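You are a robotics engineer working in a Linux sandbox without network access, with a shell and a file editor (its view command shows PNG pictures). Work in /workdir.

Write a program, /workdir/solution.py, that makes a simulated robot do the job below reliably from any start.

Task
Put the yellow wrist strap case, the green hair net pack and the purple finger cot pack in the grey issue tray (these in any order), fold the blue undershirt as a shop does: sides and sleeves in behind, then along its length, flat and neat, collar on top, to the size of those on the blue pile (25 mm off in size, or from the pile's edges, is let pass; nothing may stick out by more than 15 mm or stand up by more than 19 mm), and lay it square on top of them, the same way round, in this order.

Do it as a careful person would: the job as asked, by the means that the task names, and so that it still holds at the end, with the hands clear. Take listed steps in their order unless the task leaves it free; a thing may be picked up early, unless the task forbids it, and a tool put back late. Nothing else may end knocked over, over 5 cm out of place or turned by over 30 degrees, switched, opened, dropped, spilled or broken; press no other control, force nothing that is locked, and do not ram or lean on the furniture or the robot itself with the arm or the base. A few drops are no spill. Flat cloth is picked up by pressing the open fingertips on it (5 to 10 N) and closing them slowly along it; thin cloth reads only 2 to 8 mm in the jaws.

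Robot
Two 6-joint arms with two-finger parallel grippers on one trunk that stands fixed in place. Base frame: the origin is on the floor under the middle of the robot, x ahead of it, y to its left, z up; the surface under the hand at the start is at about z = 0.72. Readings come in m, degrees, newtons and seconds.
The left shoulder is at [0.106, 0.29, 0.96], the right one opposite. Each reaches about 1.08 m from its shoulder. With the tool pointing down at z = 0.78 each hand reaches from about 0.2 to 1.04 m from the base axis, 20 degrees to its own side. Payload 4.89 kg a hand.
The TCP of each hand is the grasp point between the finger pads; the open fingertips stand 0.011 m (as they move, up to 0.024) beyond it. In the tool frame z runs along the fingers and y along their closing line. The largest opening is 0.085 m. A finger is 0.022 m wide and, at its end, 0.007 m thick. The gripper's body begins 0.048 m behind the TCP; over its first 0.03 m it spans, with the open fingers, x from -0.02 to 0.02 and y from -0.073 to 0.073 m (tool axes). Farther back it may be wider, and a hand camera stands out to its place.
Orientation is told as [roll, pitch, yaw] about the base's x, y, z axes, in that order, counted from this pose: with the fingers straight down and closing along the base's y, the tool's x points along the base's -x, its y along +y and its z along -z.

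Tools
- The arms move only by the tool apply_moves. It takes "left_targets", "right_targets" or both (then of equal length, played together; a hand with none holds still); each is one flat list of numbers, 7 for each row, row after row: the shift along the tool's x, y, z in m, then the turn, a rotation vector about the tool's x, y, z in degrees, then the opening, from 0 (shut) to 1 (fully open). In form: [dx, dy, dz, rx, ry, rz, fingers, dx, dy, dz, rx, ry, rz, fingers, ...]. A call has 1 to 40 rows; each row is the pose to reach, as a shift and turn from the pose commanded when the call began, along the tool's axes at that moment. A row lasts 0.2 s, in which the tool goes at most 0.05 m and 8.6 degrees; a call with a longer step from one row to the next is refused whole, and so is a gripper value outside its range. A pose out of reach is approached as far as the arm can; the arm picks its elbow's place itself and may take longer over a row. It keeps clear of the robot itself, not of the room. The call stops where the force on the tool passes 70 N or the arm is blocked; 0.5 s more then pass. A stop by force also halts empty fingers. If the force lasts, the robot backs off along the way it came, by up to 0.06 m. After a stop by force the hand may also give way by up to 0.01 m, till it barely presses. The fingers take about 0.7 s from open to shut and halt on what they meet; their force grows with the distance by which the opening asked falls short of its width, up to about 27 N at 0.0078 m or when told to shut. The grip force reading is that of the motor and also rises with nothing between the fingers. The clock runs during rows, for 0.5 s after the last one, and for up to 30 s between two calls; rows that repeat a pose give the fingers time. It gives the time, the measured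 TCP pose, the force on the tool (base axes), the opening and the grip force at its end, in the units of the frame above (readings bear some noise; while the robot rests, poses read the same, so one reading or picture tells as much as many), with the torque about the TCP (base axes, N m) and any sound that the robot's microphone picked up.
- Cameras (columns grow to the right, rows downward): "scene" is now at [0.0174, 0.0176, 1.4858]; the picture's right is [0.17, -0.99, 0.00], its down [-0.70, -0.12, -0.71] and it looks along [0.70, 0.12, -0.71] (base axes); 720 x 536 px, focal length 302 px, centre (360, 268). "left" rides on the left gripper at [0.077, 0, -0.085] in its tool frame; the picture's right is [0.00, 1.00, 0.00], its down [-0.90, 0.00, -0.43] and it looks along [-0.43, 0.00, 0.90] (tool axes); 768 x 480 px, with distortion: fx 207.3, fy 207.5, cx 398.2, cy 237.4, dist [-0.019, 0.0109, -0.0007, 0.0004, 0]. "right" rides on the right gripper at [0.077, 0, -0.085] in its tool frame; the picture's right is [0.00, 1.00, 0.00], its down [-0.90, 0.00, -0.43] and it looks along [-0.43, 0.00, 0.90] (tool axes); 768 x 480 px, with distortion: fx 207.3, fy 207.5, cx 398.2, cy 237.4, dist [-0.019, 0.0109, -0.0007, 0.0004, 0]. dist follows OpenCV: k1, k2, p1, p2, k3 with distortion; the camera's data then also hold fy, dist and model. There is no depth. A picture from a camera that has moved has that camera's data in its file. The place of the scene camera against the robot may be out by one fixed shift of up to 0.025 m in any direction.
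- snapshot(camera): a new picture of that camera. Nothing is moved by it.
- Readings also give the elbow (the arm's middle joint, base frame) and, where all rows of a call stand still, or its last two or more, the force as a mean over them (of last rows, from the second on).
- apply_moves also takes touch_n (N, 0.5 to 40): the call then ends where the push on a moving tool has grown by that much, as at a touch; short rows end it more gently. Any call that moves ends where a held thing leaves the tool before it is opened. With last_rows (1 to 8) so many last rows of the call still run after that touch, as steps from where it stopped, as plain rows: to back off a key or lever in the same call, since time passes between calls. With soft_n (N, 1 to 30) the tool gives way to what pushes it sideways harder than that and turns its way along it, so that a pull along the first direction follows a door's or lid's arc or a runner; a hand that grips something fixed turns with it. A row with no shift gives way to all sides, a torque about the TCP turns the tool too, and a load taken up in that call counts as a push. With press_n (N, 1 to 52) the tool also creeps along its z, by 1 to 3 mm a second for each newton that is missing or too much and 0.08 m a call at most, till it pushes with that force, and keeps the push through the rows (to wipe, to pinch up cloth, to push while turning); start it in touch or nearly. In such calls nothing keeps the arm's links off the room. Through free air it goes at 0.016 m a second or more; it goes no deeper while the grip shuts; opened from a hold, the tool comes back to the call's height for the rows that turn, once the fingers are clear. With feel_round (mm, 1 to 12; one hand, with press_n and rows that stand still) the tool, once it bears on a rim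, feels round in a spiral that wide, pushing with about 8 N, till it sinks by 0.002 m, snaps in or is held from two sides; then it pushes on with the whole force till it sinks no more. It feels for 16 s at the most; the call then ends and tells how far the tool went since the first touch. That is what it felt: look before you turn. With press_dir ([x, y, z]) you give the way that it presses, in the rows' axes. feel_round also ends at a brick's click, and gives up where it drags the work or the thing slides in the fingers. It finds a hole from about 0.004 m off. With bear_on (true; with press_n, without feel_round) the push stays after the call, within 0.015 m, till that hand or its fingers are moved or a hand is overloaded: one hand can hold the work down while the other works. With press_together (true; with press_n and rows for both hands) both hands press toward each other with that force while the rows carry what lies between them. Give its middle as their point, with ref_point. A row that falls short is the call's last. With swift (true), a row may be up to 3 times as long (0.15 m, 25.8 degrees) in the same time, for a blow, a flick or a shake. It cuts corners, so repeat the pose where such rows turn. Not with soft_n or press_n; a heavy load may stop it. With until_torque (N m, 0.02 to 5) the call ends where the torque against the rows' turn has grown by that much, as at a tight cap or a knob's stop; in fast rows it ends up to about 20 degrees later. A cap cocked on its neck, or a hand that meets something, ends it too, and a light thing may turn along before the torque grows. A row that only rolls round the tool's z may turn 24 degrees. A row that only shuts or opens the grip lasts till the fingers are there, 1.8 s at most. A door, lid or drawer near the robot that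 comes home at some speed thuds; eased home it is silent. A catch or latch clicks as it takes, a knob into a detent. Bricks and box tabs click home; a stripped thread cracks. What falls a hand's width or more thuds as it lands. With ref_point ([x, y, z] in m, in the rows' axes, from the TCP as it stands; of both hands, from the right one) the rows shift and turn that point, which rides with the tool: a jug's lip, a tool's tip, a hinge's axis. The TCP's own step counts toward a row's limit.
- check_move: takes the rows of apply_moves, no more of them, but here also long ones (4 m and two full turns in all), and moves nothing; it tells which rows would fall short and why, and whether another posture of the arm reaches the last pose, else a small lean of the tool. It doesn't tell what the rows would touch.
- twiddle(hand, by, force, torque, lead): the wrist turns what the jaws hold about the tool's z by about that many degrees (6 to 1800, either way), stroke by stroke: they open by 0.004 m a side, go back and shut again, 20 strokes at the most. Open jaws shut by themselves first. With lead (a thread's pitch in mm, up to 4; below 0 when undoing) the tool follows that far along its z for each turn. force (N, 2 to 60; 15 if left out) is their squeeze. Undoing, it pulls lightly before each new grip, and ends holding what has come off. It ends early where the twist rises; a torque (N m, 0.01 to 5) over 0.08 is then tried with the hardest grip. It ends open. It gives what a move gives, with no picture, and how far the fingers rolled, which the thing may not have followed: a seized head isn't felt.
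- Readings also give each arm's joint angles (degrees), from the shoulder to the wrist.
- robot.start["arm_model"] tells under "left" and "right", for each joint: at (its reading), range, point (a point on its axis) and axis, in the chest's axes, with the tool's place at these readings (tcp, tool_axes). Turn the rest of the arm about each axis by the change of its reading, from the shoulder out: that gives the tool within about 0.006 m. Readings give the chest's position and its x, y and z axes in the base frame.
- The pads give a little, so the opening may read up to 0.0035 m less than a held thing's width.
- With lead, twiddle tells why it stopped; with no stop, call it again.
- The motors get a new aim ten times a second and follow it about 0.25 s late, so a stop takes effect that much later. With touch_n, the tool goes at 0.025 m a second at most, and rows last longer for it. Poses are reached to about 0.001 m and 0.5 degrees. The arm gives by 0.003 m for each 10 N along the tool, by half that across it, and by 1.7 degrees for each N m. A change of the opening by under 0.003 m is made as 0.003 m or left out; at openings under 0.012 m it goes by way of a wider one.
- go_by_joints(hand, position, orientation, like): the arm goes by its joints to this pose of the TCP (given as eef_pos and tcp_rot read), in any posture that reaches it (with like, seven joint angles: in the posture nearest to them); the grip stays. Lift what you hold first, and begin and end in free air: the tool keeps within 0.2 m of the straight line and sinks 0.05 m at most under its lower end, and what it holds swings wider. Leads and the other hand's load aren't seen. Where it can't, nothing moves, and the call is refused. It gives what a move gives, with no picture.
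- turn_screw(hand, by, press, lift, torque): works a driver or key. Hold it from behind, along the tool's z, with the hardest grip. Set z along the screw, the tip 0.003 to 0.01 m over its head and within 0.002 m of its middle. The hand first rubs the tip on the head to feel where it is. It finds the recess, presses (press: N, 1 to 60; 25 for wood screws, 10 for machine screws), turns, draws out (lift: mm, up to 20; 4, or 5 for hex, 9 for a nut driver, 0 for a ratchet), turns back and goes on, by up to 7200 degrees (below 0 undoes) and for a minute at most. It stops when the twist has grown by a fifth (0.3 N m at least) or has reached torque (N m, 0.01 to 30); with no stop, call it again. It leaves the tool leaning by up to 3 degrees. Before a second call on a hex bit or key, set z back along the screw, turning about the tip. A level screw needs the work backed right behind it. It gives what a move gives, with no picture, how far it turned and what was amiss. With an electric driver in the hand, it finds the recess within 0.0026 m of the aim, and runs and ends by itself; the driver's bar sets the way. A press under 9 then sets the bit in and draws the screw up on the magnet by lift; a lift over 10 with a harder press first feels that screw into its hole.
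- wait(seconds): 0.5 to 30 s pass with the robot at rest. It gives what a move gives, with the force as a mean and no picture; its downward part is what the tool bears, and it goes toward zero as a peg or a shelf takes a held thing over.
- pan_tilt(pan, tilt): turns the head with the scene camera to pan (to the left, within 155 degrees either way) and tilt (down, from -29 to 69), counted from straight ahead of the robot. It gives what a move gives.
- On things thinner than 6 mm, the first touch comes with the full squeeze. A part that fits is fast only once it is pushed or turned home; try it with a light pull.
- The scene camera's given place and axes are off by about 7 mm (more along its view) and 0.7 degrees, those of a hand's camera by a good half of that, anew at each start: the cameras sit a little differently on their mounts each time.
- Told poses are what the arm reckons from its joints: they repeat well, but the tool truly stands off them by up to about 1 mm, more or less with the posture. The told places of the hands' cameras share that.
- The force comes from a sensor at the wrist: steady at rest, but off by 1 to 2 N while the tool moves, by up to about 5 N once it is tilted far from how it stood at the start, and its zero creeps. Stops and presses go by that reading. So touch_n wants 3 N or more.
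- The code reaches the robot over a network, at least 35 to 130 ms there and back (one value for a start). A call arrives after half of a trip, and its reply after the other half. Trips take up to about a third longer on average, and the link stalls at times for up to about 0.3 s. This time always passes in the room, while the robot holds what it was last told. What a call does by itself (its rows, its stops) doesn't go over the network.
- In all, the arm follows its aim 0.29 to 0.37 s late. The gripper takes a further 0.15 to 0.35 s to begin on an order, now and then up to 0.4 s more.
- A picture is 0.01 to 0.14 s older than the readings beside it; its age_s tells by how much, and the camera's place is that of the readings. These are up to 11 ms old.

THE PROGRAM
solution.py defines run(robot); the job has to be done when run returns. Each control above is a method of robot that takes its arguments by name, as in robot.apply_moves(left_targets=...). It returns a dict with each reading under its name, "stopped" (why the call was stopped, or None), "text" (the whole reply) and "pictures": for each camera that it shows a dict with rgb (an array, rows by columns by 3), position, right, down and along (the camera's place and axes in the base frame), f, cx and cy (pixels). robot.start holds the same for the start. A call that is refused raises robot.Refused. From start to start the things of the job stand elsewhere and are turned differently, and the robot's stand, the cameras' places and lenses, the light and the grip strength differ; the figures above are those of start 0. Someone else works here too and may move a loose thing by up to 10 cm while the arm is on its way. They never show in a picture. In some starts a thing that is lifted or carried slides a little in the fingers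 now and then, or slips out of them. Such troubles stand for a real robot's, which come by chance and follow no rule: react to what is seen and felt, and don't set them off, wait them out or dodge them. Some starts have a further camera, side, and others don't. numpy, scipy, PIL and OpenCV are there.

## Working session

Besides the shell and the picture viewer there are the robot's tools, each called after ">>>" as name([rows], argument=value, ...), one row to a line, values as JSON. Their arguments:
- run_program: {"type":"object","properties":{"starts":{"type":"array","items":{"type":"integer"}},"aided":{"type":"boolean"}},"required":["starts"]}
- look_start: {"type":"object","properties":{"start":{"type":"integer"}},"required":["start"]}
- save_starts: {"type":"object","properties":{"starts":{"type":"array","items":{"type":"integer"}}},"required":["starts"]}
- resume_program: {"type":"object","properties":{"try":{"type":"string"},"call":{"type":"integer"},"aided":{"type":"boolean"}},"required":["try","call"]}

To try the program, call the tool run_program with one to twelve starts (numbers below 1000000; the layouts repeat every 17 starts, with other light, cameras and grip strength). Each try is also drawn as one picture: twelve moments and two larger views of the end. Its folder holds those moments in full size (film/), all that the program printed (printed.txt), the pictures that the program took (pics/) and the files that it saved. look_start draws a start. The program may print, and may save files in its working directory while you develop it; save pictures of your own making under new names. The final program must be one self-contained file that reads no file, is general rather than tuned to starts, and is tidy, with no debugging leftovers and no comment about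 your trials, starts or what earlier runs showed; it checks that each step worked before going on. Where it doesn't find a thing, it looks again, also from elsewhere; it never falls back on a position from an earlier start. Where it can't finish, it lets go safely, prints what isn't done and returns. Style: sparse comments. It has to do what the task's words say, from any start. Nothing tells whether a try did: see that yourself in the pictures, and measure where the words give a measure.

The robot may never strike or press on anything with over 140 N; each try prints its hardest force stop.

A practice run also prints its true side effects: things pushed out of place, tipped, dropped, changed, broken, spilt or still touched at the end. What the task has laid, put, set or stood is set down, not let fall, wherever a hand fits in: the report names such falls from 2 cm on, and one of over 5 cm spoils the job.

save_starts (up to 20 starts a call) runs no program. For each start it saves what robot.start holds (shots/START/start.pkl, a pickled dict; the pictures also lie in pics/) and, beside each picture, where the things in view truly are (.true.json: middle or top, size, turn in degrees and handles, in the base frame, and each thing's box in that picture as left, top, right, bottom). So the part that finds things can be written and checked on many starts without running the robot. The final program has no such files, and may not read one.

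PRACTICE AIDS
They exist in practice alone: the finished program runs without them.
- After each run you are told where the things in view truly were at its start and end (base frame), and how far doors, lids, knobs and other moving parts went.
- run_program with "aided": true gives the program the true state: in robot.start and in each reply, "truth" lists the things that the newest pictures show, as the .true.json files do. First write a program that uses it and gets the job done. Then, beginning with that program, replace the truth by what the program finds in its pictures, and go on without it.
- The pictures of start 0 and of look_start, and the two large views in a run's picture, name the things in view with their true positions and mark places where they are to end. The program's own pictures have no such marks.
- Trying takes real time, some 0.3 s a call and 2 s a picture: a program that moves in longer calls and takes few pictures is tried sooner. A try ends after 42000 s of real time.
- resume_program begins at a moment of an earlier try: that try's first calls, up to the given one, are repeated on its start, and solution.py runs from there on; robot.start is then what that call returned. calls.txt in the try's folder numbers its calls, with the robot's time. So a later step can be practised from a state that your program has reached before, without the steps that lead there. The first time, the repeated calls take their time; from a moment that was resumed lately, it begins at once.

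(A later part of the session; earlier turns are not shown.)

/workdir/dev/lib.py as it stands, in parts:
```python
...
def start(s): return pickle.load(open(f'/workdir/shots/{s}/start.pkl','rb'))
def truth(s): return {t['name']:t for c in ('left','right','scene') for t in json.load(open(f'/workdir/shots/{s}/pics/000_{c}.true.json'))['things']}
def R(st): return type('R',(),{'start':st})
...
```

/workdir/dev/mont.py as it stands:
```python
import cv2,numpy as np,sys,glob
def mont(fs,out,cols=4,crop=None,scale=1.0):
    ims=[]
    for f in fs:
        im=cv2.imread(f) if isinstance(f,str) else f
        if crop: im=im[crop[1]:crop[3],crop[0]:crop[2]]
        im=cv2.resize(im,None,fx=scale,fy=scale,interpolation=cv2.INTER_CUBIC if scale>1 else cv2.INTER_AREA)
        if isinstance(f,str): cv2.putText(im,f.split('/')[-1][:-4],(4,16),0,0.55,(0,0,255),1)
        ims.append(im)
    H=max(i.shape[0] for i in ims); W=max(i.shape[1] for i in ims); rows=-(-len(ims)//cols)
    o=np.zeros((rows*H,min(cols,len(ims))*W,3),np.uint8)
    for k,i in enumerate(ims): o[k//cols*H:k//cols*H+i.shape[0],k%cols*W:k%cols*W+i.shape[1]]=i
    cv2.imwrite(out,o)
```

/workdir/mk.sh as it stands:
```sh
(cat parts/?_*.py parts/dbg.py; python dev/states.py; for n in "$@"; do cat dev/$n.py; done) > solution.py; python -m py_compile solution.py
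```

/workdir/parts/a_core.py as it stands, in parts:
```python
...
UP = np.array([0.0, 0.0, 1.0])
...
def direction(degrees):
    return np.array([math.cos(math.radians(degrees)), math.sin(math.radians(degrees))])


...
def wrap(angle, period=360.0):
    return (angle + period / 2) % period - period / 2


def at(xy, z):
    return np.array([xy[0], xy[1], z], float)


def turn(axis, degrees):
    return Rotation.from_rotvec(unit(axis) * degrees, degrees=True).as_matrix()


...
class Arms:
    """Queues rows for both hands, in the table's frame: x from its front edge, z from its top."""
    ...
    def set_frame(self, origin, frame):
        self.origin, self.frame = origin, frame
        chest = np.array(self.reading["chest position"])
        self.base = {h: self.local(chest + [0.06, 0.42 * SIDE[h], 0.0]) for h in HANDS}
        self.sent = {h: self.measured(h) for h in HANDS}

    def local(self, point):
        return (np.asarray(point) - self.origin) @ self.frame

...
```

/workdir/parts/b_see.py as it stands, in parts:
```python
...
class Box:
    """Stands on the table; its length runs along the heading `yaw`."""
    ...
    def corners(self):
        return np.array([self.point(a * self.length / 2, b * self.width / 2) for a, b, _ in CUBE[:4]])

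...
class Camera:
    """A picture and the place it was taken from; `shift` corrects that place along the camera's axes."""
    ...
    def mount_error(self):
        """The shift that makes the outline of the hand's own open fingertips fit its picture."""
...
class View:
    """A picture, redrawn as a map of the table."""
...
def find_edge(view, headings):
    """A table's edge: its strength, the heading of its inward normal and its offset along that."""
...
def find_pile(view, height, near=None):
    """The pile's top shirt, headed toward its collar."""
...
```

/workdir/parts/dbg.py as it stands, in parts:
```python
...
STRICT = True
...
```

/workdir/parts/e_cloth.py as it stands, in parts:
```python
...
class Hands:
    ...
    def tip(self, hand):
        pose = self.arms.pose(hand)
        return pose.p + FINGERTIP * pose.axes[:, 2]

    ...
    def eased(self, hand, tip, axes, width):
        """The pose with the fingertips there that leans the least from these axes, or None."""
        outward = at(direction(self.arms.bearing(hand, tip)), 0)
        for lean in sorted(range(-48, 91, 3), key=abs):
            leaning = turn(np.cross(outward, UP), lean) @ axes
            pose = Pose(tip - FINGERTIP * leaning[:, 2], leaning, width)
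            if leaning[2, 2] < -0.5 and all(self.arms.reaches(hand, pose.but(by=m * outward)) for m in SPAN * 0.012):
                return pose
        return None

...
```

```bash
cd /workdir && cat parts/f_shirt.py; cat parts/dbg.py; cat dev/m0.py; cat dev/m1.py; cat dev/dry.py
```

```text
# ---------------------------------------------------------------- the shirt

HANG = 0.61
NECK_TO_FOLD = 0.063


class Shirt:
    """Spreads the shirt out along the table's front edge, collar to the left, folds it and lays it on the pile."""

    def __init__(self, bench):
        self.bench, self.arms, self.hands = bench, bench.arms, Hands(bench.arms)
        self.arms.obstacles = [bench.tray, bench.pile]
        self.pile_y = bench.pile.corners()[:, 1].max()
        self.mid_y = min(self.pile_y + 0.395, self.arms.wall - 0.46)

    def outline(self, hand, xy, height=0.4, alone=False):
        return Outline(self.bench.look_at(hand, xy, height, alone=alone), self.bench.pile)

    def line(self, span, x, z, speed=0.24, tilt=0.0, skew=(0.0, 0.0)):
        """Carries the cloth taut along the table's edge; `skew` sets the right hand farther and higher."""
        half = math.sqrt(span ** 2 - norm(skew) ** 2) / 2
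        left = self.mid_y + min(half, 0.3)
        self.hands.carry([x, left, z], [x + skew[0], left - 2 * half, z + skew[1]], speed, tilt)

    def comb(self, span, x, z, skew=0.0):
        """Lets the cloth hang in front of the table and draws it up over the edge."""
        self.line(span, -0.05, 0.4, 0.45, skew=(0, skew))
        self.line(span, -0.08, 0.08, 0.45, skew=(0, skew))
        self.arms.level(1)
        self.line(span, 0.05, 0.05, skew=skew * direction(25))
        self.line(span, x, z, skew=skew * direction(25))
        self.hands.check()

    def trail(self, angle=120):
        """Lifts the shirt by its corner toward that heading and trails it to the left."""
        hands = self.hands
        corner = self.outline("right", [0.25, self.pile_y + 0.25], 0.44, alone=True).extreme(angle)
        shirt = self.outline("left", corner + [0.03, 0.0], 0.33, alone=True)
        corner = shirt.extreme(angle)
        inward = shirt.inward(corner, 0.07)
        hands.pinch({"left": hands.touching("left", corner + 0.03 * direction(inward), wrap(inward, 180), 0.035, 0.003)})
        self.arms.move("left", by=0.1 * UP)
        hands.haul({"left": hands.carrying("left", [0.2, self.pile_y + 0.18, HANG + 0.15], -60)}, 0.5)
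        self.arms.level(2)
        hands.check(["left"])
        hands.haul({"left": hands.carrying("left", [0.2, self.pile_y + 0.21, HANG], -60)}, 0.3)
        hands.haul({"left": hands.carrying("left", [0.2, self.mid_y + 0.29, HANG - 0.4], -90)}, 0.3)

    def take_diagonal(self, angle=-130):
        """Adds the trailing corner toward that heading and spreads the shirt between the two."""
        hands = self.hands
        corner = self.outline("right", [0.2, self.pile_y + 0.16], 0.36).extreme(angle)
        hands.scoop({"right": hands.scooping("right", corner, angle + np.array([190, 170, 210]))})
        self.arms.move("right", by=0.05 * UP)
        self.line(0.6, 0.12, 0.52, 0.45)
        self.comb(hands.stretch(0.76) - 0.015, 0.44, 0.16)
        hands.haul({"left": hands.carrying("left", at(hands.tip("left")[:2] - [0.02, 0.1], 0.07), -90)})
        hands.release(["left"])

    def take_neck(self):
        """Changes the left hand's grip to the neck, above the right hand's hem corner, and lays the shirt out."""
        hands = self.hands
        tip, neck = self.outline("left", [0.2, self.mid_y + 0.03], 0.36).sleeve(210)
        seam = unit(tip - neck)
        xy = neck + 0.025 * seam + 0.016 * across(seam)
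        hands.pinch({"left": hands.touching("left", xy, heading(hands.tip("right")[:2] - xy), 0.035)})
        hands.carry(hands.tip("left") + [0.05, 0.05, 0.25], at(hands.tip("right")[:2] - [0.03, 0], 0.3), 0.4)
        self.line(0.54, 0.12, 0.5, 0.45, skew=(0, 0.1))
        self.comb(hands.stretch(0.7) - 0.01, 0.37, 0.07, 0.11)
        hands.carry(at(hands.tip("left")[:2] - [0, 0.005], 0.045), at(hands.tip("right")[:2] + [0, 0.005], 0.03))
        hands.release()

    def fold_far_side(self):
        """Picks the shirt up along the near side's fold and lays it out on its other face, that side folded in."""
        hands = self.hands
        shirt = self.outline("left", [0.24, self.mid_y + 0.2])
        _, neck = shirt.sleeve(165)
        shoulder = shirt.edge(neck - [NECK_TO_FOLD, 0.1], 90) - [0, 0.023]
        shirt = self.outline("right", [0.24, self.mid_y - 0.22])
        hem = [shirt.edge(shoulder + [x, -0.45], -90) for x in (0.0, 0.15)]
        square = heading(hem[1] - hem[0]) - 90
        side = shirt.edge(hem[0] + [0, 0.05], 180)[0]
        x = np.clip(shirt.edge(shoulder, square)[0], side + 0.065, side + 0.105)
        hem = shirt.edge(np.array([x, hem[0][1] + 0.1]), -90) + [0, 0.022]
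        hands.pinch({"left": hands.touching("left", shoulder, -90, 0.05), "right": hands.touching("right", hem, 90, 0.07)})
        span = hands.span()
        self.line(span, 0.2, 0.2, 0.4)
        self.line(span + 0.02, 0.15, 0.52, 0.45)
        span = hands.stretch(span + 0.08) - 0.02
        self.comb(span, 0.44, 0.07)
        self.line(span - 0.025, 0.49, 0.05, tilt=-20)
        hands.release()

    def fold_near_side(self):
        """Draws the shirt to the table's edge by sleeve and hem corner, and folds them in."""
        hands = self.hands
        shirt = self.outline("left", [0.24, self.mid_y + 0.2])
        sleeve, neck = shirt.sleeve(165)
        inward = shirt.inward(sleeve)
        shirt = self.outline("right", [0.28, self.mid_y - 0.22], 0.44)
        corner = shirt.extreme(230)
        top = neck - [NECK_TO_FOLD, 0.03]
        bottom = shirt.edge(corner + [0.2, 0.1], 0) - [self.bench.pile.width + 0.004, 0]
        hands.scoop({"left": hands.scooping("left", sleeve, [np.clip(inward, -35, -5)], 0.03),
                     "right": hands.scooping("right", corner, [35, 20, 5], 0.035)})
        over = across(unit(bottom - top))
        grips = np.array([hands.tip(h)[:2] for h in HANDS])
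        flaps = (top - grips) @ over
        feet = grips + np.outer(flaps, over) + [0.015 - min(top[0], bottom[0]), 0]
        for part, rise, tilt in ((-1, 0, 20), (-0.55, 0.4, 10), (0.1, 0.5, 0), (0.65, 0.35, -20), (0.97, 0, -40)):
            hands.carry(*[at(foot + part * flap * over, 0.022 + rise * flap) for foot, flap in zip(feet, flaps)], 0.2, tilt)
        hands.check()
        hands.release()

    def fold_length(self):
        """Lays the hem on the shoulders, away from the tray; gives the shoulders' corners, near and far."""
        hands, tray_y = self.hands, self.bench.tray.corners()[:, 1].min()
        shoulders = self.shoulders(self.outline("left", [0.18, self.mid_y + 0.22]))
        shirt = self.outline("right", [0.18, self.mid_y - 0.22])
        corners = np.array([shirt.extreme(225), shirt.extreme(-45)])
        hands.scoop({"left": hands.scooping("left", corners[0], [55, 47], 0.035, 0.008),
                     "right": hands.scooping("right", corners[1], [125, 133], 0.035, 0.008)})
        grips = np.array([hands.tip(h)[:2] for h in HANDS])
        inset = (grips - corners) * [1, -1] - [0, 0.008]
        radii = (shoulders + inset - grips)[:, 1] / 2
        fold_y = (grips[:, 1] + radii).mean()
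        shift = np.clip(tray_y - 0.42, self.pile_y + 0.04, fold_y) - fold_y
        if shift < -0.02:
            hands.carry(*[at(grip + [0, 0.02], 0.11) for grip in grips], tilt=20, splay=12)
            hands.carry(*[at(grip + [0, shift + 0.03], 0.11) for grip in grips], tilt=20, splay=12)
            grips, shoulders = grips + [0, shift], shoulders + [0, shift]
        for angle in (30, 60, 90, 120, 150, 174):
            cos, sin = direction(angle) * (1 - 0.1 * direction(angle)[1])
            hands.carry(*[at((a + b) / 2 + cos * (a - b) / 2, 0.005 + sin * radius)
                          for a, b, radius in zip(grips, shoulders + inset, radii)],
                        tilt=np.clip(90 - angle, -40, 20), splay=15)
            if angle == 90:
                hands.check()
                shoulders = self.shoulders(Outline(self.bench.look("left"), self.bench.pile))
        hands.check()
        hands.release()
        return shoulders

    @staticmethod
    def shoulders(shirt):
        top = shirt.extreme(90)[1]
        points = shirt.points[shirt.points[:, 1] > top - 0.1]
        return np.array([points[(points @ direction(angle)).argmax()] for angle in (145, 35)])

    def lay_on_pile(self, shoulders):
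        """Turns the packet over by its shoulders and lays it on the pile."""
        hands, bench = self.hands, self.bench
        bench.measure_pile()
        pile = self.arms.obstacles[1] = bench.pile
        shirt = self.outline("left", shoulders.mean(axis=0) - [-0.04, 0.14], alone=True)
        packet = Box.around(shirt.view.before(shirt.points, 0.012), 0.03)
        along = direction(90 + wrap(packet.yaw - 90, 90))
        hands.scoop({"left": hands.scooping("left", shoulders[1], [-125, -110, -133], 0.042, 0.014),
                     "right": hands.scooping("right", shoulders[0], [-55, -70], 0.042, 0.014)})
        grips = np.array([hands.tip(h)[:2] for h in HANDS])
        goals = np.array([pile.point(v @ along, -v @ across(along)) for v in grips - packet.xy])
        radius = (grips.mean(axis=0) - packet.xy) @ along + packet.length / 2
        span, turned = hands.span(), heading(goals[0] - goals[1])

        def hang(xy, z, line, tilt=0.0):
            hands.carry(at(xy + direction(line) * span / 2, z), at(xy - direction(line) * span / 2, z), 0.24, tilt, 15)

        line = heading(grips[0] - grips[1])
        for cos, sin in map(direction, (10, 25, 60, 90)):
            hang(grips.mean(axis=0) - radius * (1 - cos) * along, 0.01 + radius * sin, line)
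        hands.check()
        span -= np.clip((hands.tension() - 1.5) * 0.003, -0.004, 0.02)
        short = next((v for v in np.outer(np.arange(0, 0.3, 0.01), unit(pile.xy - goals[1]))
                      if hands.carrying("left", at(goals[0] + v * 0.95, 0.09), turned)), None)
        if short is None:
            raise Trouble("the left hand does not reach the pile")
        foot = goals.mean(axis=0) + short - (radius + 0.01) * direction(pile.yaw)
        hang(grips.mean(axis=0) - radius * along, radius + 0.1, line + 20)
        hang(foot, radius + 0.1, turned)
        self.arms.level(2)
        for cos, sin in map(direction, (85, 60, 35)):
            hang(foot + radius * cos * direction(pile.yaw), 0.01 + radius * sin, turned)
        hang(goals.mean(axis=0) + short, pile.height + 0.028, turned, -20)
        hands.check()
        hands.release(["left"])
        hands.haul({"right": hands.carrying("right", at(goals[1], pile.height + 0.028), hands.yaw("right"),
                                            30 * unit(pile.xy - goals[1]))}, 0.15)
        hands.check(["right"])
        hands.release(["right"])


import time as _time, pickle as _pickle, traceback as _tb
def _log(*a): print(*a, file=open('log.txt', 'a'))
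STRICT = True
class Spy:
    def __init__(s, robot):
        s.r = robot; s.start = robot.start; s.t0 = _time.time(); s.n = 0; s.shirt = None; s.things = {}; s.bench = None; s.Refused = robot.Refused; s.k = 0
        s.note(robot.start); print('wall', _time.strftime('%H:%M:%S'))
    def note(s, r):
        for t in r.get('truth') or []:
            s.things[t['name']] = t
            if t['name'] == 'blue undershirt': s.shirt = t
    def keys(s): return s.bench.arms.local(s.shirt['own_corners'] + [s.shirt['neck']])
    def state(s):
        b = s.bench; a = b.arms; bx = lambda q: q and [*map(float, q.xy), float(q.yaw), float(q.length), float(q.width), float(q.height)]
        return dict(origin=a.origin.tolist(), frame=a.frame.tolist(), left_end=b.left_end and float(b.left_end), tray=bx(b.tray), pile=bx(b.pile), shift={h: v.tolist() for h, v in b.shift.items()})
    def __getattr__(s, name):
        def call(**kw):
            l = getattr(s.r, name)(**kw); s.note(l); a = s.bench.arms; s.n += name != 'snapshot'
            head = f"#{s.n} [{_time.time()-s.t0:.0f}s t={l.get('time_s')}]"
            if name == 'snapshot':
                s.k += 1; p = dict(l['pictures'][kw['camera']]); cv2.imwrite(f'v{s.k:03d}.png', np.array(p.pop('rgb'))[..., ::-1])
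                _pickle.dump(dict(pic=p, name=kw['camera'], reading={k: v for k, v in a.reading.items() if k != 'pictures'}, truth=l.get('truth'), **s.state()), open(f'v{s.k:03d}.pkl', 'wb'))
                t = [t for t in l.get('truth') or [] if t['name'] == 'blue undershirt']
                _log(f'  snap v{s.k:03d}', kw['camera'], *([np.round(s.keys(), 3).tolist(), 'top', t[0]['top_z']] if t else []))
            else:
                hs = [h for h in HANDS if h + '_targets' in kw]
                _log(head, name if name != 'apply_moves' else len(kw[hs[0] + '_targets']) // 7, *[f'{k}={v}' for k, v in kw.items() if 'targets' not in k and k != 'swift'],
                      *[f"|{h[0]} {np.round(a.local(l[h+'_eef_pos']),3).tolist()} F{np.round(l[h+'_wrist_force'] @ a.frame, 1).tolist()} w{l[h+'_gripper_width']}".replace(', ', ',') for h in hs], ('STOP ' + l['stopped'][10:70]) if l['stopped'] else '')
            if STRICT and l.get('stopped') and 'touch_n' not in kw: raise RuntimeError(l['stopped'])
            return l
        return call
def restore(b, robot, d):
    b.robot, b.arms = robot, Arms(robot); a = b.arms; a.set_frame(np.array(d['origin']), np.array(d['frame'])); b.left_end = d['left_end']; a.wall = (d['left_end'] or 9) + 0.04
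    b.shift = {h: np.array(v) for h, v in d['shift'].items()}; b.tray, b.pile = [d[k] and Box(*d[k]) for k in ('tray', 'pile')]
    for h in HANDS:
        if a.width(h) < 0.02 and a.reading[h + '_finger_force'] > 2: a.sent[h].width = 0.0
    return b
def begin(robot, state=None):
    if robot.start['time_s'] > 1: state = STATES[round(robot.snapshot(camera='scene')['pictures']['scene']['f'], 3)]
    r = Spy(robot); r.bench = restore(Bench.__new__(Bench), r, state) if state else Bench(r); return r.bench
def logged(f):
    def run(robot):
        try: f(robot)
        except Exception: _log('FAIL', *[f'{q.name}:{q.lineno}' for q in _tb.extract_tb(__import__('sys').exc_info()[2])], _tb.format_exc().splitlines()[-1])
    return run
_play = Arms.play
def _spyplay(s, **kw):
    q = {h: list(s.queue[h]) or [s.sent[h]] for h in HANDS}
    try: return _play(s, **kw)
    except Trouble:
        n = max(map(len, q.values())); P = [{h: q[h][min(i, len(q[h]) - 1)] for h in HANDS} for i in range(n)]; G = [s.gap(p) for p in P]; i = int(np.argmin(G))
        _log('gaps', np.round(G, 2).tolist(), *[(h, np.round(p.p, 3), np.round(p.axes[:, 2], 2), s.links(h, p.p, p.axes) is not None, round(s.roll(h, p))) for h, p in P[i].items()]); raise
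Arms.play = _spyplay

def stereo(b,x,y,z=0.0,hand='right'):
    for dx,dy in ((0.02,0.08),(0.02,-0.08),(0.0,0)): v=b.look_at(hand,[x+dx+0.03,y+dy],0.29+z,leans=(-8,0,10,20),alone=True)
    _log('STEREO',b.robot.k,x,y,z)
STAGES=['trail','take_diagonal','take_neck','fold_far_side','fold_near_side','fold_length','lay_on_pile']
def chain(robot,first=None,last='lay_on_pile',arg=None):
    b=begin(robot); r=b.robot
    if not first:
        b.find_table(); b.find_pile(); Packs(b).stow(); b.arms.play(); r.pan_tilt(pan=0,tilt=35); _log('STATE',r.state())
    s=Shirt(b)
    for n in STAGES[STAGES.index(first or 'trail'):STAGES.index(last)+1]:
        b.arms.play(); _log('STAGE',n,'t',b.arms.reading['time_s'],arg if arg is None else arg.round(4).tolist()); arg=getattr(s,n)(*([] if arg is None else [arg]))
    if last=='lay_on_pile': stereo(b,*b.pile.xy,b.pile.height)
    return s
@logged
def run(robot): chain(robot)
"""dry.py run snap: runs solution.py's moves on a kinematic dummy from that snapshot's state"""
import sys,pickle,os,glob,numpy as np,cv2
from scipy.spatial.transform import Rotation as Ro
r,k=sys.argv[1],int(sys.argv[2]); D='/workdir/runs/'+r.replace('_','_start'); d=pickle.load(open(f'{D}/v{k:03d}.pkl','rb')); pics={}
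for f in sorted(glob.glob(D+'/v???.pkl')):
    e=pickle.load(open(f,'rb'))
    if int(f[-7:-4])<=k or e['name'] not in pics: pics[e['name']]=dict(e['pic'],rgb=cv2.imread(f[:-3]+'png')[...,::-1])
T=np.diag([-1.,1,-1])
class Dummy:
    class Refused(Exception): pass
    def __init__(s): s.start=s.l=dict(d['reading'],truth=d['truth'],stopped=None,pictures=pics)
    def snapshot(s,camera): return dict(s.l,pictures={camera:pics.get(camera) or list(pics.values())[0]})
    def pan_tilt(s,**k): return s.l
    def apply_moves(s,**kw):
        l=dict(s.l)
        for h in ('left','right'):
            if h+'_targets' in kw:
                q=np.array(kw[h+'_targets'][-7:]); n=len(kw[h+'_targets'])//7; A=Ro.from_euler('xyz',l[h+'_tcp_rot'],degrees=True).as_matrix()@T
                l[h+'_eef_pos']=l[h+'_eef_pos']+A@q[:3]; l[h+'_tcp_rot']=Ro.from_matrix(A@Ro.from_rotvec(q[3:6],degrees=True).as_matrix()@T).as_euler('xyz',degrees=True)
                l[h+'_gripper_width']=round(max(q[6]*0.085,0.004),4); l[h+'_wrist_force']=np.array([0,0,8.])
        l['time_s']=round(l['time_s']+0.5+0.2*n,1); s.l=l; return l
os.chdir('/tmp'); os.system('rm -f log.txt'); g={}; exec(open('/workdir/solution.py').read(),g); g['run'](Dummy()); print(open('log.txt').read()[-int((sys.argv+[300])[3]):])
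```

```bash
cd /workdir && sed -i 's/def take_diagonal(self, angle=-130)/def take_diagonal(self, angle=-140)/' parts/f_shirt.py && sh mk.sh m0 m1 && cat dev/sh.py | head -60; cat dev/states.py; nproc
```

```text
"""sh.py run[,run] [first snap] [cols] [scale]: log and pictures"""
from lib import *
import re
def brief(a,b,t):
    out=[]; last=None
    for l in re.sub(a,b,t).split('\n'):
        if l.count('w0.08')==2 and 'STOP' not in l: continue
        if 'snap v' in l:
            if l[18:]==last or len(l)<20: continue
            last=l[18:]
        out.append(l)
    return '\n'.join(out)
ims=[]; A=sys.argv[1:]+['']*4
for r in A[0].split(','):
    txt=open(rundir(r)+'/log.txt').read(); txt=txt.split('STATE')[-1].split('\n',1)[1] if 'STATE' in txt else txt
    if 'q' not in A[1]: print(re.sub(r'STOP .*','STOP',brief(r'\[\d+s t=([\d.]+)\]',r't\1',txt)).replace(', ',',').replace('[0.','[.').replace(',0.',',.').replace('-0.','-.').replace('np.float64',''))
    for k in re.findall(r'snap v(\d+)',txt):
        c=getcam((r,int(k)))
        if any(f'STEREO {int(k)+i} ' in txt for i in (0,1,2)): continue
        if c.name=='scene':
            if 'h' in A[1]: continue
            u=c.project(np.array([0.2,-0.03,0.2])); f=c.picture['f']; im=cv2.getRectSubPix(cv2.resize(np.ascontiguousarray(c.picture['rgb'][...,::-1]),None,fx=400/f,fy=400/f),(500,400),tuple((u*400/f).tolist())); cv2.putText(im,c.tag,(4,16),0,0.5,(0,255,255),1)
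        else:
            if 's' in A[1]: continue
            y=c.b.pile.corners()[:,1].max(); y=y-0.15 if c.eye[1]>y+0.1 else y-0.4; v=View(c,x=(-0.12,0.68),y=(y,y+1.0)); im=show(v,[],c.tag,pts=[v.behind(p[:2],p[2]) for p in c.keys])
        ims.append(im)
mont(ims,'/workdir/v/a.png',int(A[2] or 4),scale=float(A[3] or 0.8))
import glob,pickle,os
S={}
for r in sorted(glob.glob('/workdir/runs/*')):
    if int(r.split('/')[-1][:3])<15 or not os.path.exists(r+'/log.txt'): continue
    L=[l for l in open(r+'/log.txt') if l.startswith('STATE')]
    if not L: continue
    st=eval(L[-1][6:])
    for f in glob.glob(r+'/v???.pkl'): S[round(pickle.load(open(f,'rb'))['pic']['f'],3)]=st
print('STATES =',S)
2
```

>>> run_program(starts=[38,18], aided=true)

```text
start 38: the program ran to its end; ended at 28 s after 22 calls; force stops 0; side effects: none; picture: runs/036_start38/film.png
truly, at the start (base frame, m): yellow wrist strap case middle [0.678, 0.432, 0.733], turned -84.0 degrees; tray top [0.888, 0.401, 0.724], turned -123.0 degrees; green hair net pack middle [0.568, 0.374, 0.735], turned -91.0 degrees; purple finger cot pack middle [0.488, 0.367, 0.735], turned 80.0 degrees; blue undershirt middle [0.69, -0.026, 0.759], its own corners (two of the hem, then the upper outer ends) [[0.561, 0.005, 0.722], [0.642, -0.012, 0.722], [0.684, -0.095, 0.721], [0.598, 0.087, 0.721]], the middle of its top edge [0.811, -0.023, 0.722], 14% lying open
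truly, at the end (base frame, m): yellow wrist strap case middle [0.674, 0.433, 0.733], turned -79.0 degrees; tray top [0.888, 0.401, 0.724], turned -123.0 degrees; green hair net pack middle [0.568, 0.374, 0.735], turned -91.0 degrees; purple finger cot pack middle [0.488, 0.367, 0.735], turned 80.0 degrees; blue undershirt middle [0.69, -0.026, 0.759], its own corners (two of the hem, then the upper outer ends) [[0.561, 0.005, 0.722], [0.642, -0.012, 0.722], [0.684, -0.095, 0.721], [0.598, 0.087, 0.721]], the middle of its top edge [0.811, -0.023, 0.722], 14% lying open; grey issue tray middle [0.888, 0.401, 0.737], turned -123.0 degrees
wall 13:18:18

start 18: the program ran to its end; ended at 86 s after 59 calls; force stops 0; side effects: undershirt is still touched; picture: runs/036_start18/film.png
truly, at the start (base frame, m): yellow wrist strap case middle [0.779, 0.34, 0.733], turned -68.0 degrees; tray top [0.953, 0.361, 0.724], turned -101.0 degrees; green hair net pack middle [0.679, 0.245, 0.735], turned -82.0 degrees; purple finger cot pack middle [0.588, 0.374, 0.735], turned 77.0 degrees; blue undershirt middle [0.792, -0.047, 0.759], its own corners (two of the hem, then the upper outer ends) [[0.682, 0.027, 0.722], [0.752, -0.016, 0.722], [0.762, -0.109, 0.721], [0.746, 0.091, 0.721]], the middle of its top edge [0.907, -0.086, 0.722], 14% lying open
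truly, at the end (base frame, m): yellow wrist strap case middle [1.002, 0.351, 0.737], turned -11.0 degrees; tray top [0.953, 0.361, 0.724], turned -101.0 degrees; green hair net pack middle [0.909, 0.395, 0.739], turned -11.0 degrees; purple finger cot pack middle [0.9, 0.338, 0.739], turned -11.0 degrees; blue undershirt middle [0.792, -0.046, 0.758], its own corners (two of the hem, then the upper outer ends) [[0.682, 0.028, 0.722], [0.752, -0.016, 0.722], [0.762, -0.109, 0.721], [0.741, 0.093, 0.721]], the middle of its top edge [0.907, -0.085, 0.722], 14% lying open; grey issue tray middle [0.953, 0.361, 0.737], turned -101.0 degrees; folded blue undershirt middle [0.865, -0.526, 0.769], turned -90.0 degrees; folded blue undershirt middle [0.881, -0.525, 0.749], turned -89.0 degrees; folded blue undershirt middle [0.876, -0.523, 0.729], turned -92.0 degrees
wall 13:18:18
```

```bash
cd /workdir; tail -n 12 runs/036_start38/log.txt | cut -c1-400; echo; tail -n 12 runs/036_start18/log.txt | cut -c1-400
```

```text
  snap v006 left [[0.103, 0.005, 0.002], [0.184, -0.012, 0.002], [0.226, -0.095, 0.001], [0.14, 0.087, 0.001], [0.353, -0.023, 0.002]] top 0.832
#7 [20s t=15.8] 4 |l [0.152,0.352,0.26] F[0.2,0.5,0.4] w0.0851 |r [0.211,-0.098,0.37] F[0.0,0.3,0.1] w0.0851 
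  snap v007 left [[0.103, 0.005, 0.002], [0.184, -0.012, 0.002], [0.226, -0.095, 0.001], [0.14, 0.087, 0.001], [0.353, -0.023, 0.002]] top 0.832
#8 [23s t=17.6] 4 |l [0.402,0.404,0.23] F[0.1,0.0,0.7] w0.0851 |r [0.211,-0.098,0.37] F[-0.1,0.0,0.1] w0.0851 
  snap v008 left [[0.103, 0.005, 0.002], [0.184, -0.012, 0.002], [0.226, -0.095, 0.001], [0.14, 0.087, 0.001], [0.353, -0.023, 0.002]] top 0.832
#9 [25s t=19.8] 6 |l [0.211,0.435,0.116] F[0.3,-0.3,-0.1] w0.0851 |r [0.211,-0.098,0.37] F[-0.1,-0.1,-0.1] w0.0851 
  snap v009 left [[0.103, 0.005, 0.002], [0.184, -0.012, 0.002], [0.226, -0.095, 0.001], [0.14, 0.087, 0.001], [0.353, -0.023, 0.002]] top 0.832
#10 [28s t=22.2] 3 |l [0.216,0.425,0.059] F[0.7,-0.6,0.4] w0.0733 
#11 [29s t=24.0] 1 touch_n=6 |l [0.216,0.425,0.032] F[0.9,0.1,1.2] w0.0733 
#12 [32s t=26.4] 2 |l [0.216,0.425,0.032] F[1.3,0.1,1.0] w0.048 
#13 [34s t=28.1] 10 |l [0.279,0.413,0.078] F[0.8,-0.1,1.5] w0.0406 STOP  row 5 (left hand): the held thing left the tool; the comman
FAIL run:1208 run:1235 chain:1228 stow:721 carry:808 _spyplay:1214 play:276 call:1194 RuntimeError: stopped in row 5 (left hand): the held thing left the tool; the commanded pose is now the measured one

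  snap v018 left [[0.173, 0.033, 0.002], [0.244, -0.009, 0.002], [0.254, -0.102, 0.001], [0.237, 0.098, 0.001], [0.399, -0.078, 0.002]] top 0.832
#34 [93s t=76.3] 3 |l [0.091,0.327,0.329] F[0.9,-0.4,-0.1] w0.0851 |r [0.212,-0.146,0.369] F[0.7,0.3,0.6] w0.0851 
#35 [94s t=77.5] pan_tilt pan=0 tilt=35 
STATE {'origin': [0.508480637878131, -0.004437443300923145, 0.72], 'frame': [[0.9999619230641712, 0.008726535498373935, 0.0], [-0.008726535498373935, 0.9999619230641712, 0.0], [0.0, 0.0, 1.0]], 'left_end': 0.5745, 'tray': [0.4414487268234679, 0.36647531473233524, -10.514724731445312, 0.20388835144042972, 0.13234939575195315, 0.035], 'pile': [0.35309130859375, -0.519996826171875, -0.2796630859375, 
STAGE trail t 76.3 None
#36 [97s t=79.5] 2 |l [0.09,0.327,0.33] F[1.5,-0.1,0.0] w0.0851 |r [0.181,-0.134,0.369] F[0.4,-0.2,0.1] w0.0851 
  snap v019 right [[0.173, 0.033, 0.002], [0.244, -0.009, 0.002], [0.254, -0.102, 0.001], [0.237, 0.098, 0.001], [0.399, -0.078, 0.002]] top 0.832
#37 [99s t=81.5] 5 |l [0.216,0.105,0.26] F[1.1,-0.5,0.1] w0.0851 |r [0.084,-0.571,0.329] F[0.3,0.4,0.7] w0.0851 
  snap v020 left [[0.173, 0.033, 0.002], [0.244, -0.009, 0.002], [0.254, -0.102, 0.001], [0.237, 0.098, 0.001], [0.399, -0.078, 0.002]] top 0.832
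#38 [112s t=83.8] 7 |l [0.228,0.076,0.029] F[-0.0,0.6,5.6] w0.0352 |r [0.084,-0.571,0.329] F[0.2,0.1,0.3] w0.0851 
#39 [145s t=85.8] 1 |l [0.228,0.075,0.03] F[-0.2,-0.6,6.8] w0.0072 
FAIL run:1208 run:1235 chain:1231 trail:1017 haul:872 <run_path>.Trouble: the hands do not reach far enough to handle the shirt
```

```bash
cd /workdir && ls dev; cat dev/g0.py | head -90; cat dev/lay.py; cat dev/lib.py
```

```text
base0.py
both.sh
cam.py
cloth.py
core_old.py
dry.py
e1.py
e2.py
e3.py
e4.py
e5.py
e6.py
e_common.py
f1.py
f2.py
f3.py
f_bag.py
f_lay.py
fake.py
fm.py
g0.py
jit.py
lay.py
lib.py
load.py
load1.txt
load2.txt
m0.py
m1.py
mont.py
p1.py
p2.py
p3.py
pr.py
rv.py
sh.py
st.py
states.py
t1.py
t2.py
two.sh
x1.py
x2.py
x3.py
x4.py
z.py

class G:
    def __init__(s,robot,state=None):
        s.b=begin(robot,state); s.a=s.b.arms; s.r=s.b.robot; s.h=Hands(s.b)
    def prep(s):
        b=s.b; b.find_table(); b.find_pile(); Packs(b).stow(); s.a.play(); s.r.pan_tilt(pan=0,tilt=35); _log('STATE',s.r.state())
    def scene(s): s.a.play(); s.r.snapshot(camera='scene'); return s.r.keys()
    @property
    def y0(s): return s.b.pile.corners()[:,1].max()+0.04
    def inside(s,v,xy,d=0.018):
        m=opened(v.mask('blue'),2)&(np.linalg.norm(v.grid-xy[:2],axis=2)<0.06); u=unit(v.grid[m].mean(0)-xy[:2]); return xy[:2]+d*u,heading(u)
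    def both_look(s,x=0.22,y=None):
        b,a=s.b,s.a; y=s.y0+0.32 if y is None else y
        v=b.look_at('right',[x,y-0.08],alone=True); s.r.snapshot(camera='scene'); return v,s.r.keys()
    def g1(s):
        b,a,h=s.b,s.a,s.h; v=b.look_at('right',[0.25,s.y0+0.15]); c=s.r.keys()
        xy,yaw=s.inside(v,c[3],0.008); a.travel({'right':b.resting('right')}); assert h.pinch({'left':h.touching('left',xy,yaw,0.035)})
        a.move('left',by=0.1*UP); a.go({'left':h.carrying('left',np.array([0.2,s.y0+0.14,0.76]),-60)}); a.level(2); c=s.scene(); L=0.76-c[:,2].min()
        a.go({'left':h.carrying('left',np.array([0.2,s.y0+0.17,L]),-60)},0.3); a.go({'left':h.carrying('left',np.array([0.2,s.y0+0.64,L-0.4]),-90)},0.3)
        v=b.look_at('right',[0.2,s.y0+0.12],0.36); s.r.snapshot(camera='scene'); return v
    def g2(s,v):
        b,a,h=s.b,s.a,s.h; c=s.r.keys(); xy,yaw=s.inside(v,c[1]); assert h.pinch({'right':h.touching('right',xy,90,0.035)})
        y=s.y0+0.28; h.carry([0.12,y+0.3,0.52],[0.12,y-0.3,0.52],0.45); w=h.stretch(0.74)-0.015; _log('span',w); s.scene(); return w
    def comb(s,w,y,end,z=0.12,skew=0.0):
        h=s.h; d=math.sqrt(w*w-skew*skew)/2
        h.carry([-0.05,y+d,0.4],[-0.05,y-d,0.4+skew],0.45); h.carry([-0.08,y+d,0.08],[-0.08,y-d,0.08+skew],0.45); s.a.level(1)
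        h.carry([0.05,y+d,0.05],[0.05+skew*0.9,y-d,0.05+skew*0.43]); h.carry([end,y+d,z],[end+skew*0.9,y-d,z+skew*0.43])
    def g3a(s):
        b,a,h=s.b,s.a,s.h; c=s.scene(); t=h.tip('left'); a.go({'left':h.carrying('left',t*[1,1,0]+[-0.02,-0.1,0.07],-90)},0.24); h.release(['left']); return b.look_at('left',[0.18,c[4][1]+0.05],0.36)
    def onedge(s,v,xy,d):
        m=blobs(opened(v.mask('blue'),1)&(np.linalg.norm(v.grid-xy[:2],axis=2)<0.08),10)[0]; p,t=v.outline(m); q=p[np.linalg.norm(p-xy[:2],axis=1).argmin()]; return s.inside(v,q,d)[0]
    def g3(s,v):
        b,a,h=s.b,s.a,s.h; c=s.r.keys()
        A=c[2][:2]-c[4][:2]; u=direction(heading(A)-28); xy=s.onedge(v,c[4][:2]+0.11*u,0.017); _log('shoulder',xy,norm(A))
        assert h.pinch({'left':h.touching('left',xy,heading(h.tip('right')[:2]-xy),0.035)})
        y=s.y0+0.3; h.carry(h.tip('left')+[0.05,0.05,0.25],h.tip('right')*[1,1,0]+[-0.03,0,0.3],0.4); h.carry([0.12,y+0.24,0.5],[0.12,y-0.24,0.6],0.45); w=h.stretch(0.66)-0.01; _log('span',w); s.scene(); return w
    def line(s,w,y,x,z,speed=0.24,tilt=0): s.h.carry([x,y+w/2,z],[x,y-w/2,z],speed,tilt)
    def two(s,l,r,width=0.035,floor=0,flip=0):
        h=s.h; l,r=np.array(l),np.array(r); got=h.pinch({'left':h.touching('left',l,heading(r-l),width,floor),'right':h.touching('right',r,heading(l-r)+flip,width,floor)}); assert len(got)==2,got
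    def g4(s,l,r):
        a,h=s.a,s.h; s.two(l,r); w=norm(np.subtract(l,r)); y=s.y0+0.3
        s.line(w,y,0.2,0.2,0.4); s.line(w,y,0.15,0.52,0.45); w=h.stretch(w+0.06)-0.01; _log('span',w); s.scene(); return w
    def zlay(s,w,fold=0.30,H=0.27):
        a,h=s.a,s.h; y=s.y0+0.3; L=lambda *p,**k: s.line(w,y,*p,**k)
        L(-0.05,0.45,0.45); L(-0.08,0.2,0.45); a.level(1); L(0.05,0.15); L(fold+0.1,H-0.04); s.scene(); L(fold,H); s.scene()
        L(fold-0.14,H-0.12,tilt=25); s.scene(); L(fold-0.265,0.025,tilt=45); s.scene(); h.release(width=0.025); return s.both_look(0.18)
    def stereo(s,x,y,hand='right',z=0.0):
        for dx,dy in ((0.02,0.08),(0.02,-0.08),(0.0,0)): v=s.b.look_at(hand,[x+dx,y+dy],0.27+z,leans=(-8,0,10,20),alone=True)
        _log('STEREO',s.r.k,x,y,z); return v
    def press(s,xy,yaw,width=0.0,floor=0.0,hand='right'):
        p=s.h.touching(hand,xy,yaw,width,floor+0.002); a=s.a; a.travel({hand:p.but(by=0.055*UP)}); a.go({hand:p},0.2); a.level(1); a.go({hand:p.but(by=0.055*UP)})
    def flat(s,w,end=0.47):
        a,h=s.a,s.h; y=s.y0+0.3; L=lambda *p,**k: s.line(w,y,*p,**k)
        L(-0.05,0.4,0.45); L(-0.08,0.08,0.45); a.level(1); L(0.05,0.05); L(end-0.05,0.07); s.line(w-0.025,y,end,0.05,tilt=-20); s.scene(); h.release(width=0.03); return s.both_look(0.26)
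    def g5(s,v):
        a,h=s.a,s.h; c=s.r.keys(); m=blobs(opened(v.mask('blue'),2)&(s.b.pile.outside(v.grid)>0.012),100)[0]; p,_=v.outline(m)
        S=s.inside(v,p[(p@direction(175)).argmax()],0.03)[0]; Hc=s.inside(v,p[(p@direction(235)).argmax()],0.025)[0]
        far=lambda y: p[abs(p[:,1]-y)<0.02][:,0].max()-0.004; xs=np.array([far(S[1]),far(Hc[1]+0.05)])-0.26; P=np.array([S,Hc]); d=xs-P[:,0]; _log('g5',P,xs,d)
        s.two(S,Hc); M=lambda f,zf,z0,tilt,dx=0: h.carry(*[[0.035+dx+f*d[i],P[i,1],z0+zf*d[i]] for i in (0,1)],0.2,tilt)
        h.carry(at(S,0.025)-[0.02,0,0],at(Hc,0.025)-[0.02,0,0],0.2,20); M(-1,0,0.025,20); s.scene(); M(-0.5,0.6,0.02,10); M(0.1,0.85,0.01,0); s.scene(); M(0.6,0.45,0.02,-20); M(1,0,0.035,-40,-0.02); s.scene(); h.release(width=0.03); return s.both_look(0.18)
    def shirt(s,v):
        m=blobs(opened(v.mask('blue'),2)&(s.b.pile.outside(v.grid)>0.015)&(v.grid[...,0]>-0.06),100)[0]; return v.outline(m)[0]
    def g5(s,v):
        a,h=s.a,s.h; p=s.shirt(v); X=np.array([1.,0])
        iS=(p@direction(175)).argmax(); q=p[(abs(np.linalg.norm(p-p[iS],axis=1)-0.035)<0.003)]; S=q[q[:,1].argmax()]; nS=direction(-45)
        iH=(p@direction(235)).argmax(); q=p[(abs(np.linalg.norm(p-p[iH],axis=1)-0.025)<0.003)]; Hc=q[q[:,1].argmax()]
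        assert len(h.pinch({'left':h.astride('left',S,nS,45,0.03,0.002,gap=0.012),'right':h.astride('right',Hc,X,90,0.03,0.002,gap=0.012)}))==2
        S,Hc=h.tip('left')[:2],h.tip('right')[:2]
        far=lambda y: p[abs(p[:,1]-y)<0.02][:,0].max()-0.004; xs=np.array([far(S[1]),far(Hc[1]+0.05)])-0.275; P=np.array([S,Hc]); d=xs-P[:,0]; _log('g5',P,xs,d)
        M=lambda f,zf,z0,tilt,dx=0: h.carry(*[[0.03+dx+f*d[i],P[i,1],z0+zf*d[i]] for i in (0,1)],0.2,tilt)
        h.carry(at(S,0.02)-[0.02,0,0],at(Hc,0.02)-[0.02,0,0],0.2,20); M(-1,0,0.02,20); M(-0.5,0.6,0.02,10); M(0.1,0.85,0.01,0); s.scene(); M(0.65,0.55,0.02,-20); M(1,0,0.025,-40,-0.005); s.scene(); h.release(width=0.03); return s.both_look(0.18)
    def press(s,xy,yaw,width=0.0,floor=0.0,hand='right'):
        p=s.h.touching(hand,np.array(xy),yaw,width,floor+0.003); a=s.a; a.travel({hand:p.but(by=0.07*UP)},0.24); a.level(1); a.go({hand:p},0.15); a.play(); a.go({hand:p.but(by=0.07*UP)},0.2); a.level(1)
    def hemover(s):
        a,h=s.a,s.h; p=s.shirt(s.b.look_at('right',[0.18,s.y0+0.1],0.4,alone=True)); Y=np.array([0,1.])
        q=p[abs(p[:,1]-p[:,1].min()-0.1)<0.02][:,0]; X=np.array([q.min()+0.02,q.max()-0.024]); E=np.array([p[abs(p[:,0]-x)<0.006][:,1].min() for x in X])
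        p=s.shirt(s.b.look_at('left',[0.18,s.y0+0.55],0.4)); top=p[:,1].max(); q=p[abs(p[:,1]-top+0.1)<0.02][:,0]; X2=X-X.mean()+(q.min()+q.max())/2-0.002; S=np.array([p[abs(p[:,0]-x)<0.006][:,1].max() for x in X2]); _log('hem',X,E,X2,S,top)
        assert len(h.pinch({k:h.astride(k,np.array([X[i],E[i]]),Y,0,0.04,0.006,lean=8*SIDE[k]) for i,k in enumerate(HANDS)}))==2
        F=(S+E)/2; R=F-E-0.022
        for ang in (25,60,90,120,150,174):
            c,n=direction(ang); k=1-0.1*n; h.carry(*[[X[i]+(X2-X)[i]*ang/180,F[i]-R[i]*c*k,0.005+R[i]*n*k] for i in (0,1)],0.24,np.clip(90-ang,-40,20),8+ang/18)
            if ang in (90,174): s.scene()
        h.release(width=0.035); return s.stereo(0.16,top-0.17)
    def across2(s,x0,x1,y,width=0.07,floor=0.004):
        h=s.h; assert len(h.pinch({k:h.touching(k,np.array([x,y]),0,width,floor,lean=5*SIDE[k]) for k,x in zip(HANDS,(x0,x1))}))==2
        return lambda y,z,tilt=0,sp=0.2: h.carry([x0-0.001,y,z],[x1+0.001,y,z],sp,tilt,8)
    def scoop(s,grips,t=0.014,depth=0.045,gap=0.015,most=35):
        a,h=s.a,s.h
        def pose(k,w):
            edge,inward,yaw,lean=grips[k]; al=min(most,math.degrees(math.asin(min(1,t/w)))); c,n=direction(al); axes=turn(at(-across(inward),0),al)@tool(yaw,lean)
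from lib import *
ims=[]
for s in range(17):
    st=start(s); a=Arms(R(st)); T=truth(s)
    sh=Camera(a,'right',st['pictures']['right']).mount_error(); v=View(Camera(a,'right',st['pictures']['right'],sh),(-0.1,1.1),(-0.9,0.7)); sc,an,d=find_edge(v,np.arange(-70,70,0.5))
    a.set_frame(a.origin+at(direction(an)*d,0),turn(UP,an)); v=View(Camera(a,'right',st['pictures']['right'],sh),x=(0,0.6),y=(0.2,0.9)); L=-find_edge(v,[-90])[2]
    t=T['blue undershirt']; K=a.local(t['own_corners']+[t['neck']]); tr=a.local(T['tray']['top']); tb=Box(*tr[:2],T['tray']['yaw']-an+90,0.21,0.14,0.035)
    v=View(Camera(a,'scene',st['pictures']['scene']),x=(-0.1,0.8),y=(L-1.45,L+0.05),step=0.003)
    circ=lambda h,r:[a.base[h][:2]+r*direction(q) for q in range(0,360,3)]
    ims.append(show(v,[circ('left',0.92),circ('left',1.06),circ('right',0.92),tb.corners()],s,scale=0.62,pts=K))
    print(s,an,'base',np.round(a.base['left'][:2],2),np.round(a.base['right'][:2],2),'L %.2f'%L,'tray x>%.2f y>%.2f'%tuple(tb.corners().min(0)),'heap',np.round(a.local(t['centre'])[:2],2),'dir',round(heading(K[3]-a.local(t['centre']))))
mont(ims,'/workdir/v/a.png',5)
import glob,pickle,json,time,sys
from mont import mont
exec(''.join(open(f).read() for f in sorted(glob.glob('/workdir/parts/?_*.py'))))
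def start(s): return pickle.load(open(f'/workdir/shots/{s}/start.pkl','rb'))
def truth(s): return {t['name']:t for c in ('left','right','scene') for t in json.load(open(f'/workdir/shots/{s}/pics/000_{c}.true.json'))['things']}
def R(st): return type('R',(),{'start':st})
def show(v,polys=(),label='',mask=None,scale=1,pts=()):
    im=(v.rgb*190).clip(0,255).astype(np.uint8)[...,::-1].copy(); im[~v.seen]=im[~v.seen]//2+np.uint8([0,0,50])
    if mask is not None: im[mask&grown(~mask,1)]=(0,255,255)
    im=cv2.resize(im,None,fx=scale,fy=scale,interpolation=cv2.INTER_AREA if scale<1 else cv2.INTER_CUBIC); c=lambda p:((((np.array(p)-v.corner)/v.step+0.5)*scale-0.5)*8).astype(np.int32)
    for p in polys: cv2.polylines(im,[c(p)],True,(0,0,255),1,cv2.LINE_AA,3)
    for p in pts: cv2.circle(im,tuple(c(p[:2]).tolist()),24,(0,200,0),-1,cv2.LINE_AA,3)
    im=im.transpose(1,0,2)[::-1,::-1].copy()
    for i,l in enumerate(str(label).split('\n')): cv2.putText(im,l,(4,16+16*i),0,0.5,(0,255,255),1)
    return im
exec(open('/workdir/parts/dbg.py').read())
def rundir(r): return sorted(glob.glob(f'/workdir/runs/{r}*'))[-1] if '_' not in str(r) else '/workdir/runs/'+r.replace('_','_start')
def snaps(r): return sorted(glob.glob(rundir(r)+'/v???.pkl'))
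def getcam(f):
    if isinstance(f,tuple): f=f'{rundir(f[0])}/v{f[1]:03d}.pkl'
    d=pickle.load(open(f,'rb')); b=restore(Bench.__new__(Bench),R(d['reading']),d); p=dict(d['pic'],rgb=cv2.imread(f[:-3]+'png')[...,::-1])
    c=Camera(b.arms,d['name'],p,b.shift.get(d['name'],np.zeros(3))); c.b=b; c.d=d; c.T={t['name']:t for t in d['truth'] or []}; c.tag=f.split('/')[-2].replace('start','')+' '+f[-7:-4]
    t=c.T.get('blue undershirt'); c.keys=b.arms.local(t['own_corners']+[t['neck']]) if t else []; return c
```

```bash
cd /workdir && python - <<'E'
import re
s=open('parts/e_cloth.py').read()
s=s.replace("if leaning[2, 2] < -0.5 and all(","if leaning[2, 2] < tip[2] - 0.5 and all(")
open('parts/e_cloth.py','w').write(s)
s=open('parts/dbg.py').read()
s=s.replace("if STRICT and l.get('stopped') and 'touch_n' not in kw:","if STRICT and l.get('stopped') and 'touch_n' not in kw and 'held thing' not in l['stopped']:")
open('parts/dbg.py','w').write(s)
E
cd dev; cat > t3.py <<'E'
from lib import *
import pickle
out={}
for s in range(17):
    st=start(s); a=Arms(R(st)); T=truth(s)
    sh=Camera(a,'right',st['pictures']['right']).mount_error(); v=View(Camera(a,'right',st['pictures']['right'],sh),(-0.1,1.1),(-0.9,0.7)); sc,an,d=find_edge(v,np.arange(-70,70,0.5))
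    a.set_frame(a.origin+at(direction(an)*d,0),turn(UP,an)); v=View(Camera(a,'right',st['pictures']['right'],sh),x=(0,0.6),y=(0.2,0.9)); L=-find_edge(v,[-90])[2]
    t=T['blue undershirt']; tr=a.local(T['tray']['top']); tb=Box(*tr[:2],T['tray']['yaw']-an+90,0.21,0.14,0.035)
    P=None
    for c in ('right','scene'):
        P=P or find_pile(View(Camera(a,c,st['pictures'][c])),0.057)
    print(s,an,'base',np.round(a.base['left'][:2],2),np.round(a.base['right'][:2],2),'L %.2f'%L,'tray x>%.2f y>%.2f'%tuple(tb.corners().min(0)),np.round(tb.xy,2),round(wrap(tb.yaw,180)),'heap',np.round(a.local(t['centre'])[:2],2),'pile',P and (np.round(P.xy,2).tolist(),round(P.yaw),round(P.corners()[:,1].max(),2)))
E
python t3.py
```

```text
0 0.5 base [-0.49  0.42] [-0.5  -0.42] L 0.56 tray x>0.37 y>0.14 [0.49 0.24] 20 heap [ 0.19 -0.09] pile None
1 0.0 base [-0.44  0.42] [-0.44 -0.42] L 0.58 tray x>0.33 y>0.27 [0.45 0.36] -11 heap [ 0.29 -0.05] pile None
2 -0.5 base [-0.5   0.42] [-0.49 -0.42] L 0.63 tray x>0.26 y>0.38 [0.37 0.46] 2 heap [ 0.25 -0.08] pile None
3 0.5 base [-0.44  0.42] [-0.45 -0.42] L 0.56 tray x>0.36 y>0.16 [0.49 0.28] -34 heap [ 0.22 -0.17] pile ([0.31, -0.56], 0, np.float64(-0.43))
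4 0.0 base [-0.4   0.42] [-0.4  -0.42] L 0.62 tray x>0.30 y>0.29 [0.43 0.4 ] -33 heap [ 0.23 -0.03] pile ([0.3, -0.5], -3, np.float64(-0.36))
5 0.0 base [-0.4   0.42] [-0.4  -0.42] L 0.63 tray x>0.32 y>0.19 [0.44 0.27] 5 heap [0.19 0.01] pile None
6 0.0 base [-0.4   0.42] [-0.4  -0.42] L 0.62 tray x>0.33 y>0.30 [0.45 0.41] 27 heap [ 0.26 -0.01] pile ([0.37, -0.41], 2, np.float64(-0.26))
7 0.0 base [-0.45  0.42] [-0.45 -0.42] L 0.56 tray x>0.27 y>0.20 [0.37 0.27] -1 heap [ 0.22 -0.15] pile ([0.23, -0.46], 0, np.float64(-0.33))
8 0.0 base [-0.4   0.42] [-0.4  -0.42] L 0.62 tray x>0.31 y>0.25 [0.44 0.36] 27 heap [ 0.32 -0.07] pile ([0.33, -0.45], -18, np.float64(-0.27))
9 0.5 base [-0.44  0.42] [-0.45 -0.42] L 0.57 tray x>0.27 y>0.22 [0.39 0.33] 28 heap [ 0.26 -0.12] pile None
10 0.0 base [-0.4   0.42] [-0.4  -0.42] L 0.62 tray x>0.32 y>0.29 [0.44 0.41] 35 heap [0.28 0.02] pile None
11 0.0 base [-0.4   0.42] [-0.4  -0.42] L 0.62 tray x>0.37 y>0.27 [0.49 0.35] 9 heap [0.27 0.01] pile ([0.28, -0.44], 17, np.float64(-0.27))
12 0.5 base [-0.44  0.42] [-0.45 -0.42] L 0.55 tray x>0.27 y>0.25 [0.38 0.33] -4 heap [ 0.2  -0.14] pile None
13 -45.0 base [-0.72  0.34] [-0.12 -0.25] L 0.57 tray x>0.29 y>0.15 [0.42 0.27] 35 heap [ 0.26 -0.05] pile None
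14 -45.0 base [-0.82  0.34] [-0.22 -0.25] L 0.23 tray x>0.27 y>0.26 [0.38 0.33] 1 heap [ 0.25 -0.07] pile None
15 0.0 base [-0.4   0.42] [-0.4  -0.42] L 0.66 tray x>0.29 y>0.26 [0.42 0.38] 32 heap [ 0.3  -0.01] pile ([0.25, -0.39], 12, np.float64(-0.22))
16 0.0 base [-0.4   0.42] [-0.4  -0.42] L 0.65 tray x>0.27 y>0.29 [0.38 0.36] 2 heap [0.29 0.07] pile ([0.35, -0.36], -16, np.float64(-0.18))
```

```bash
cd /workdir && sh mk.sh m0 m1
```

```text
(no output)
```

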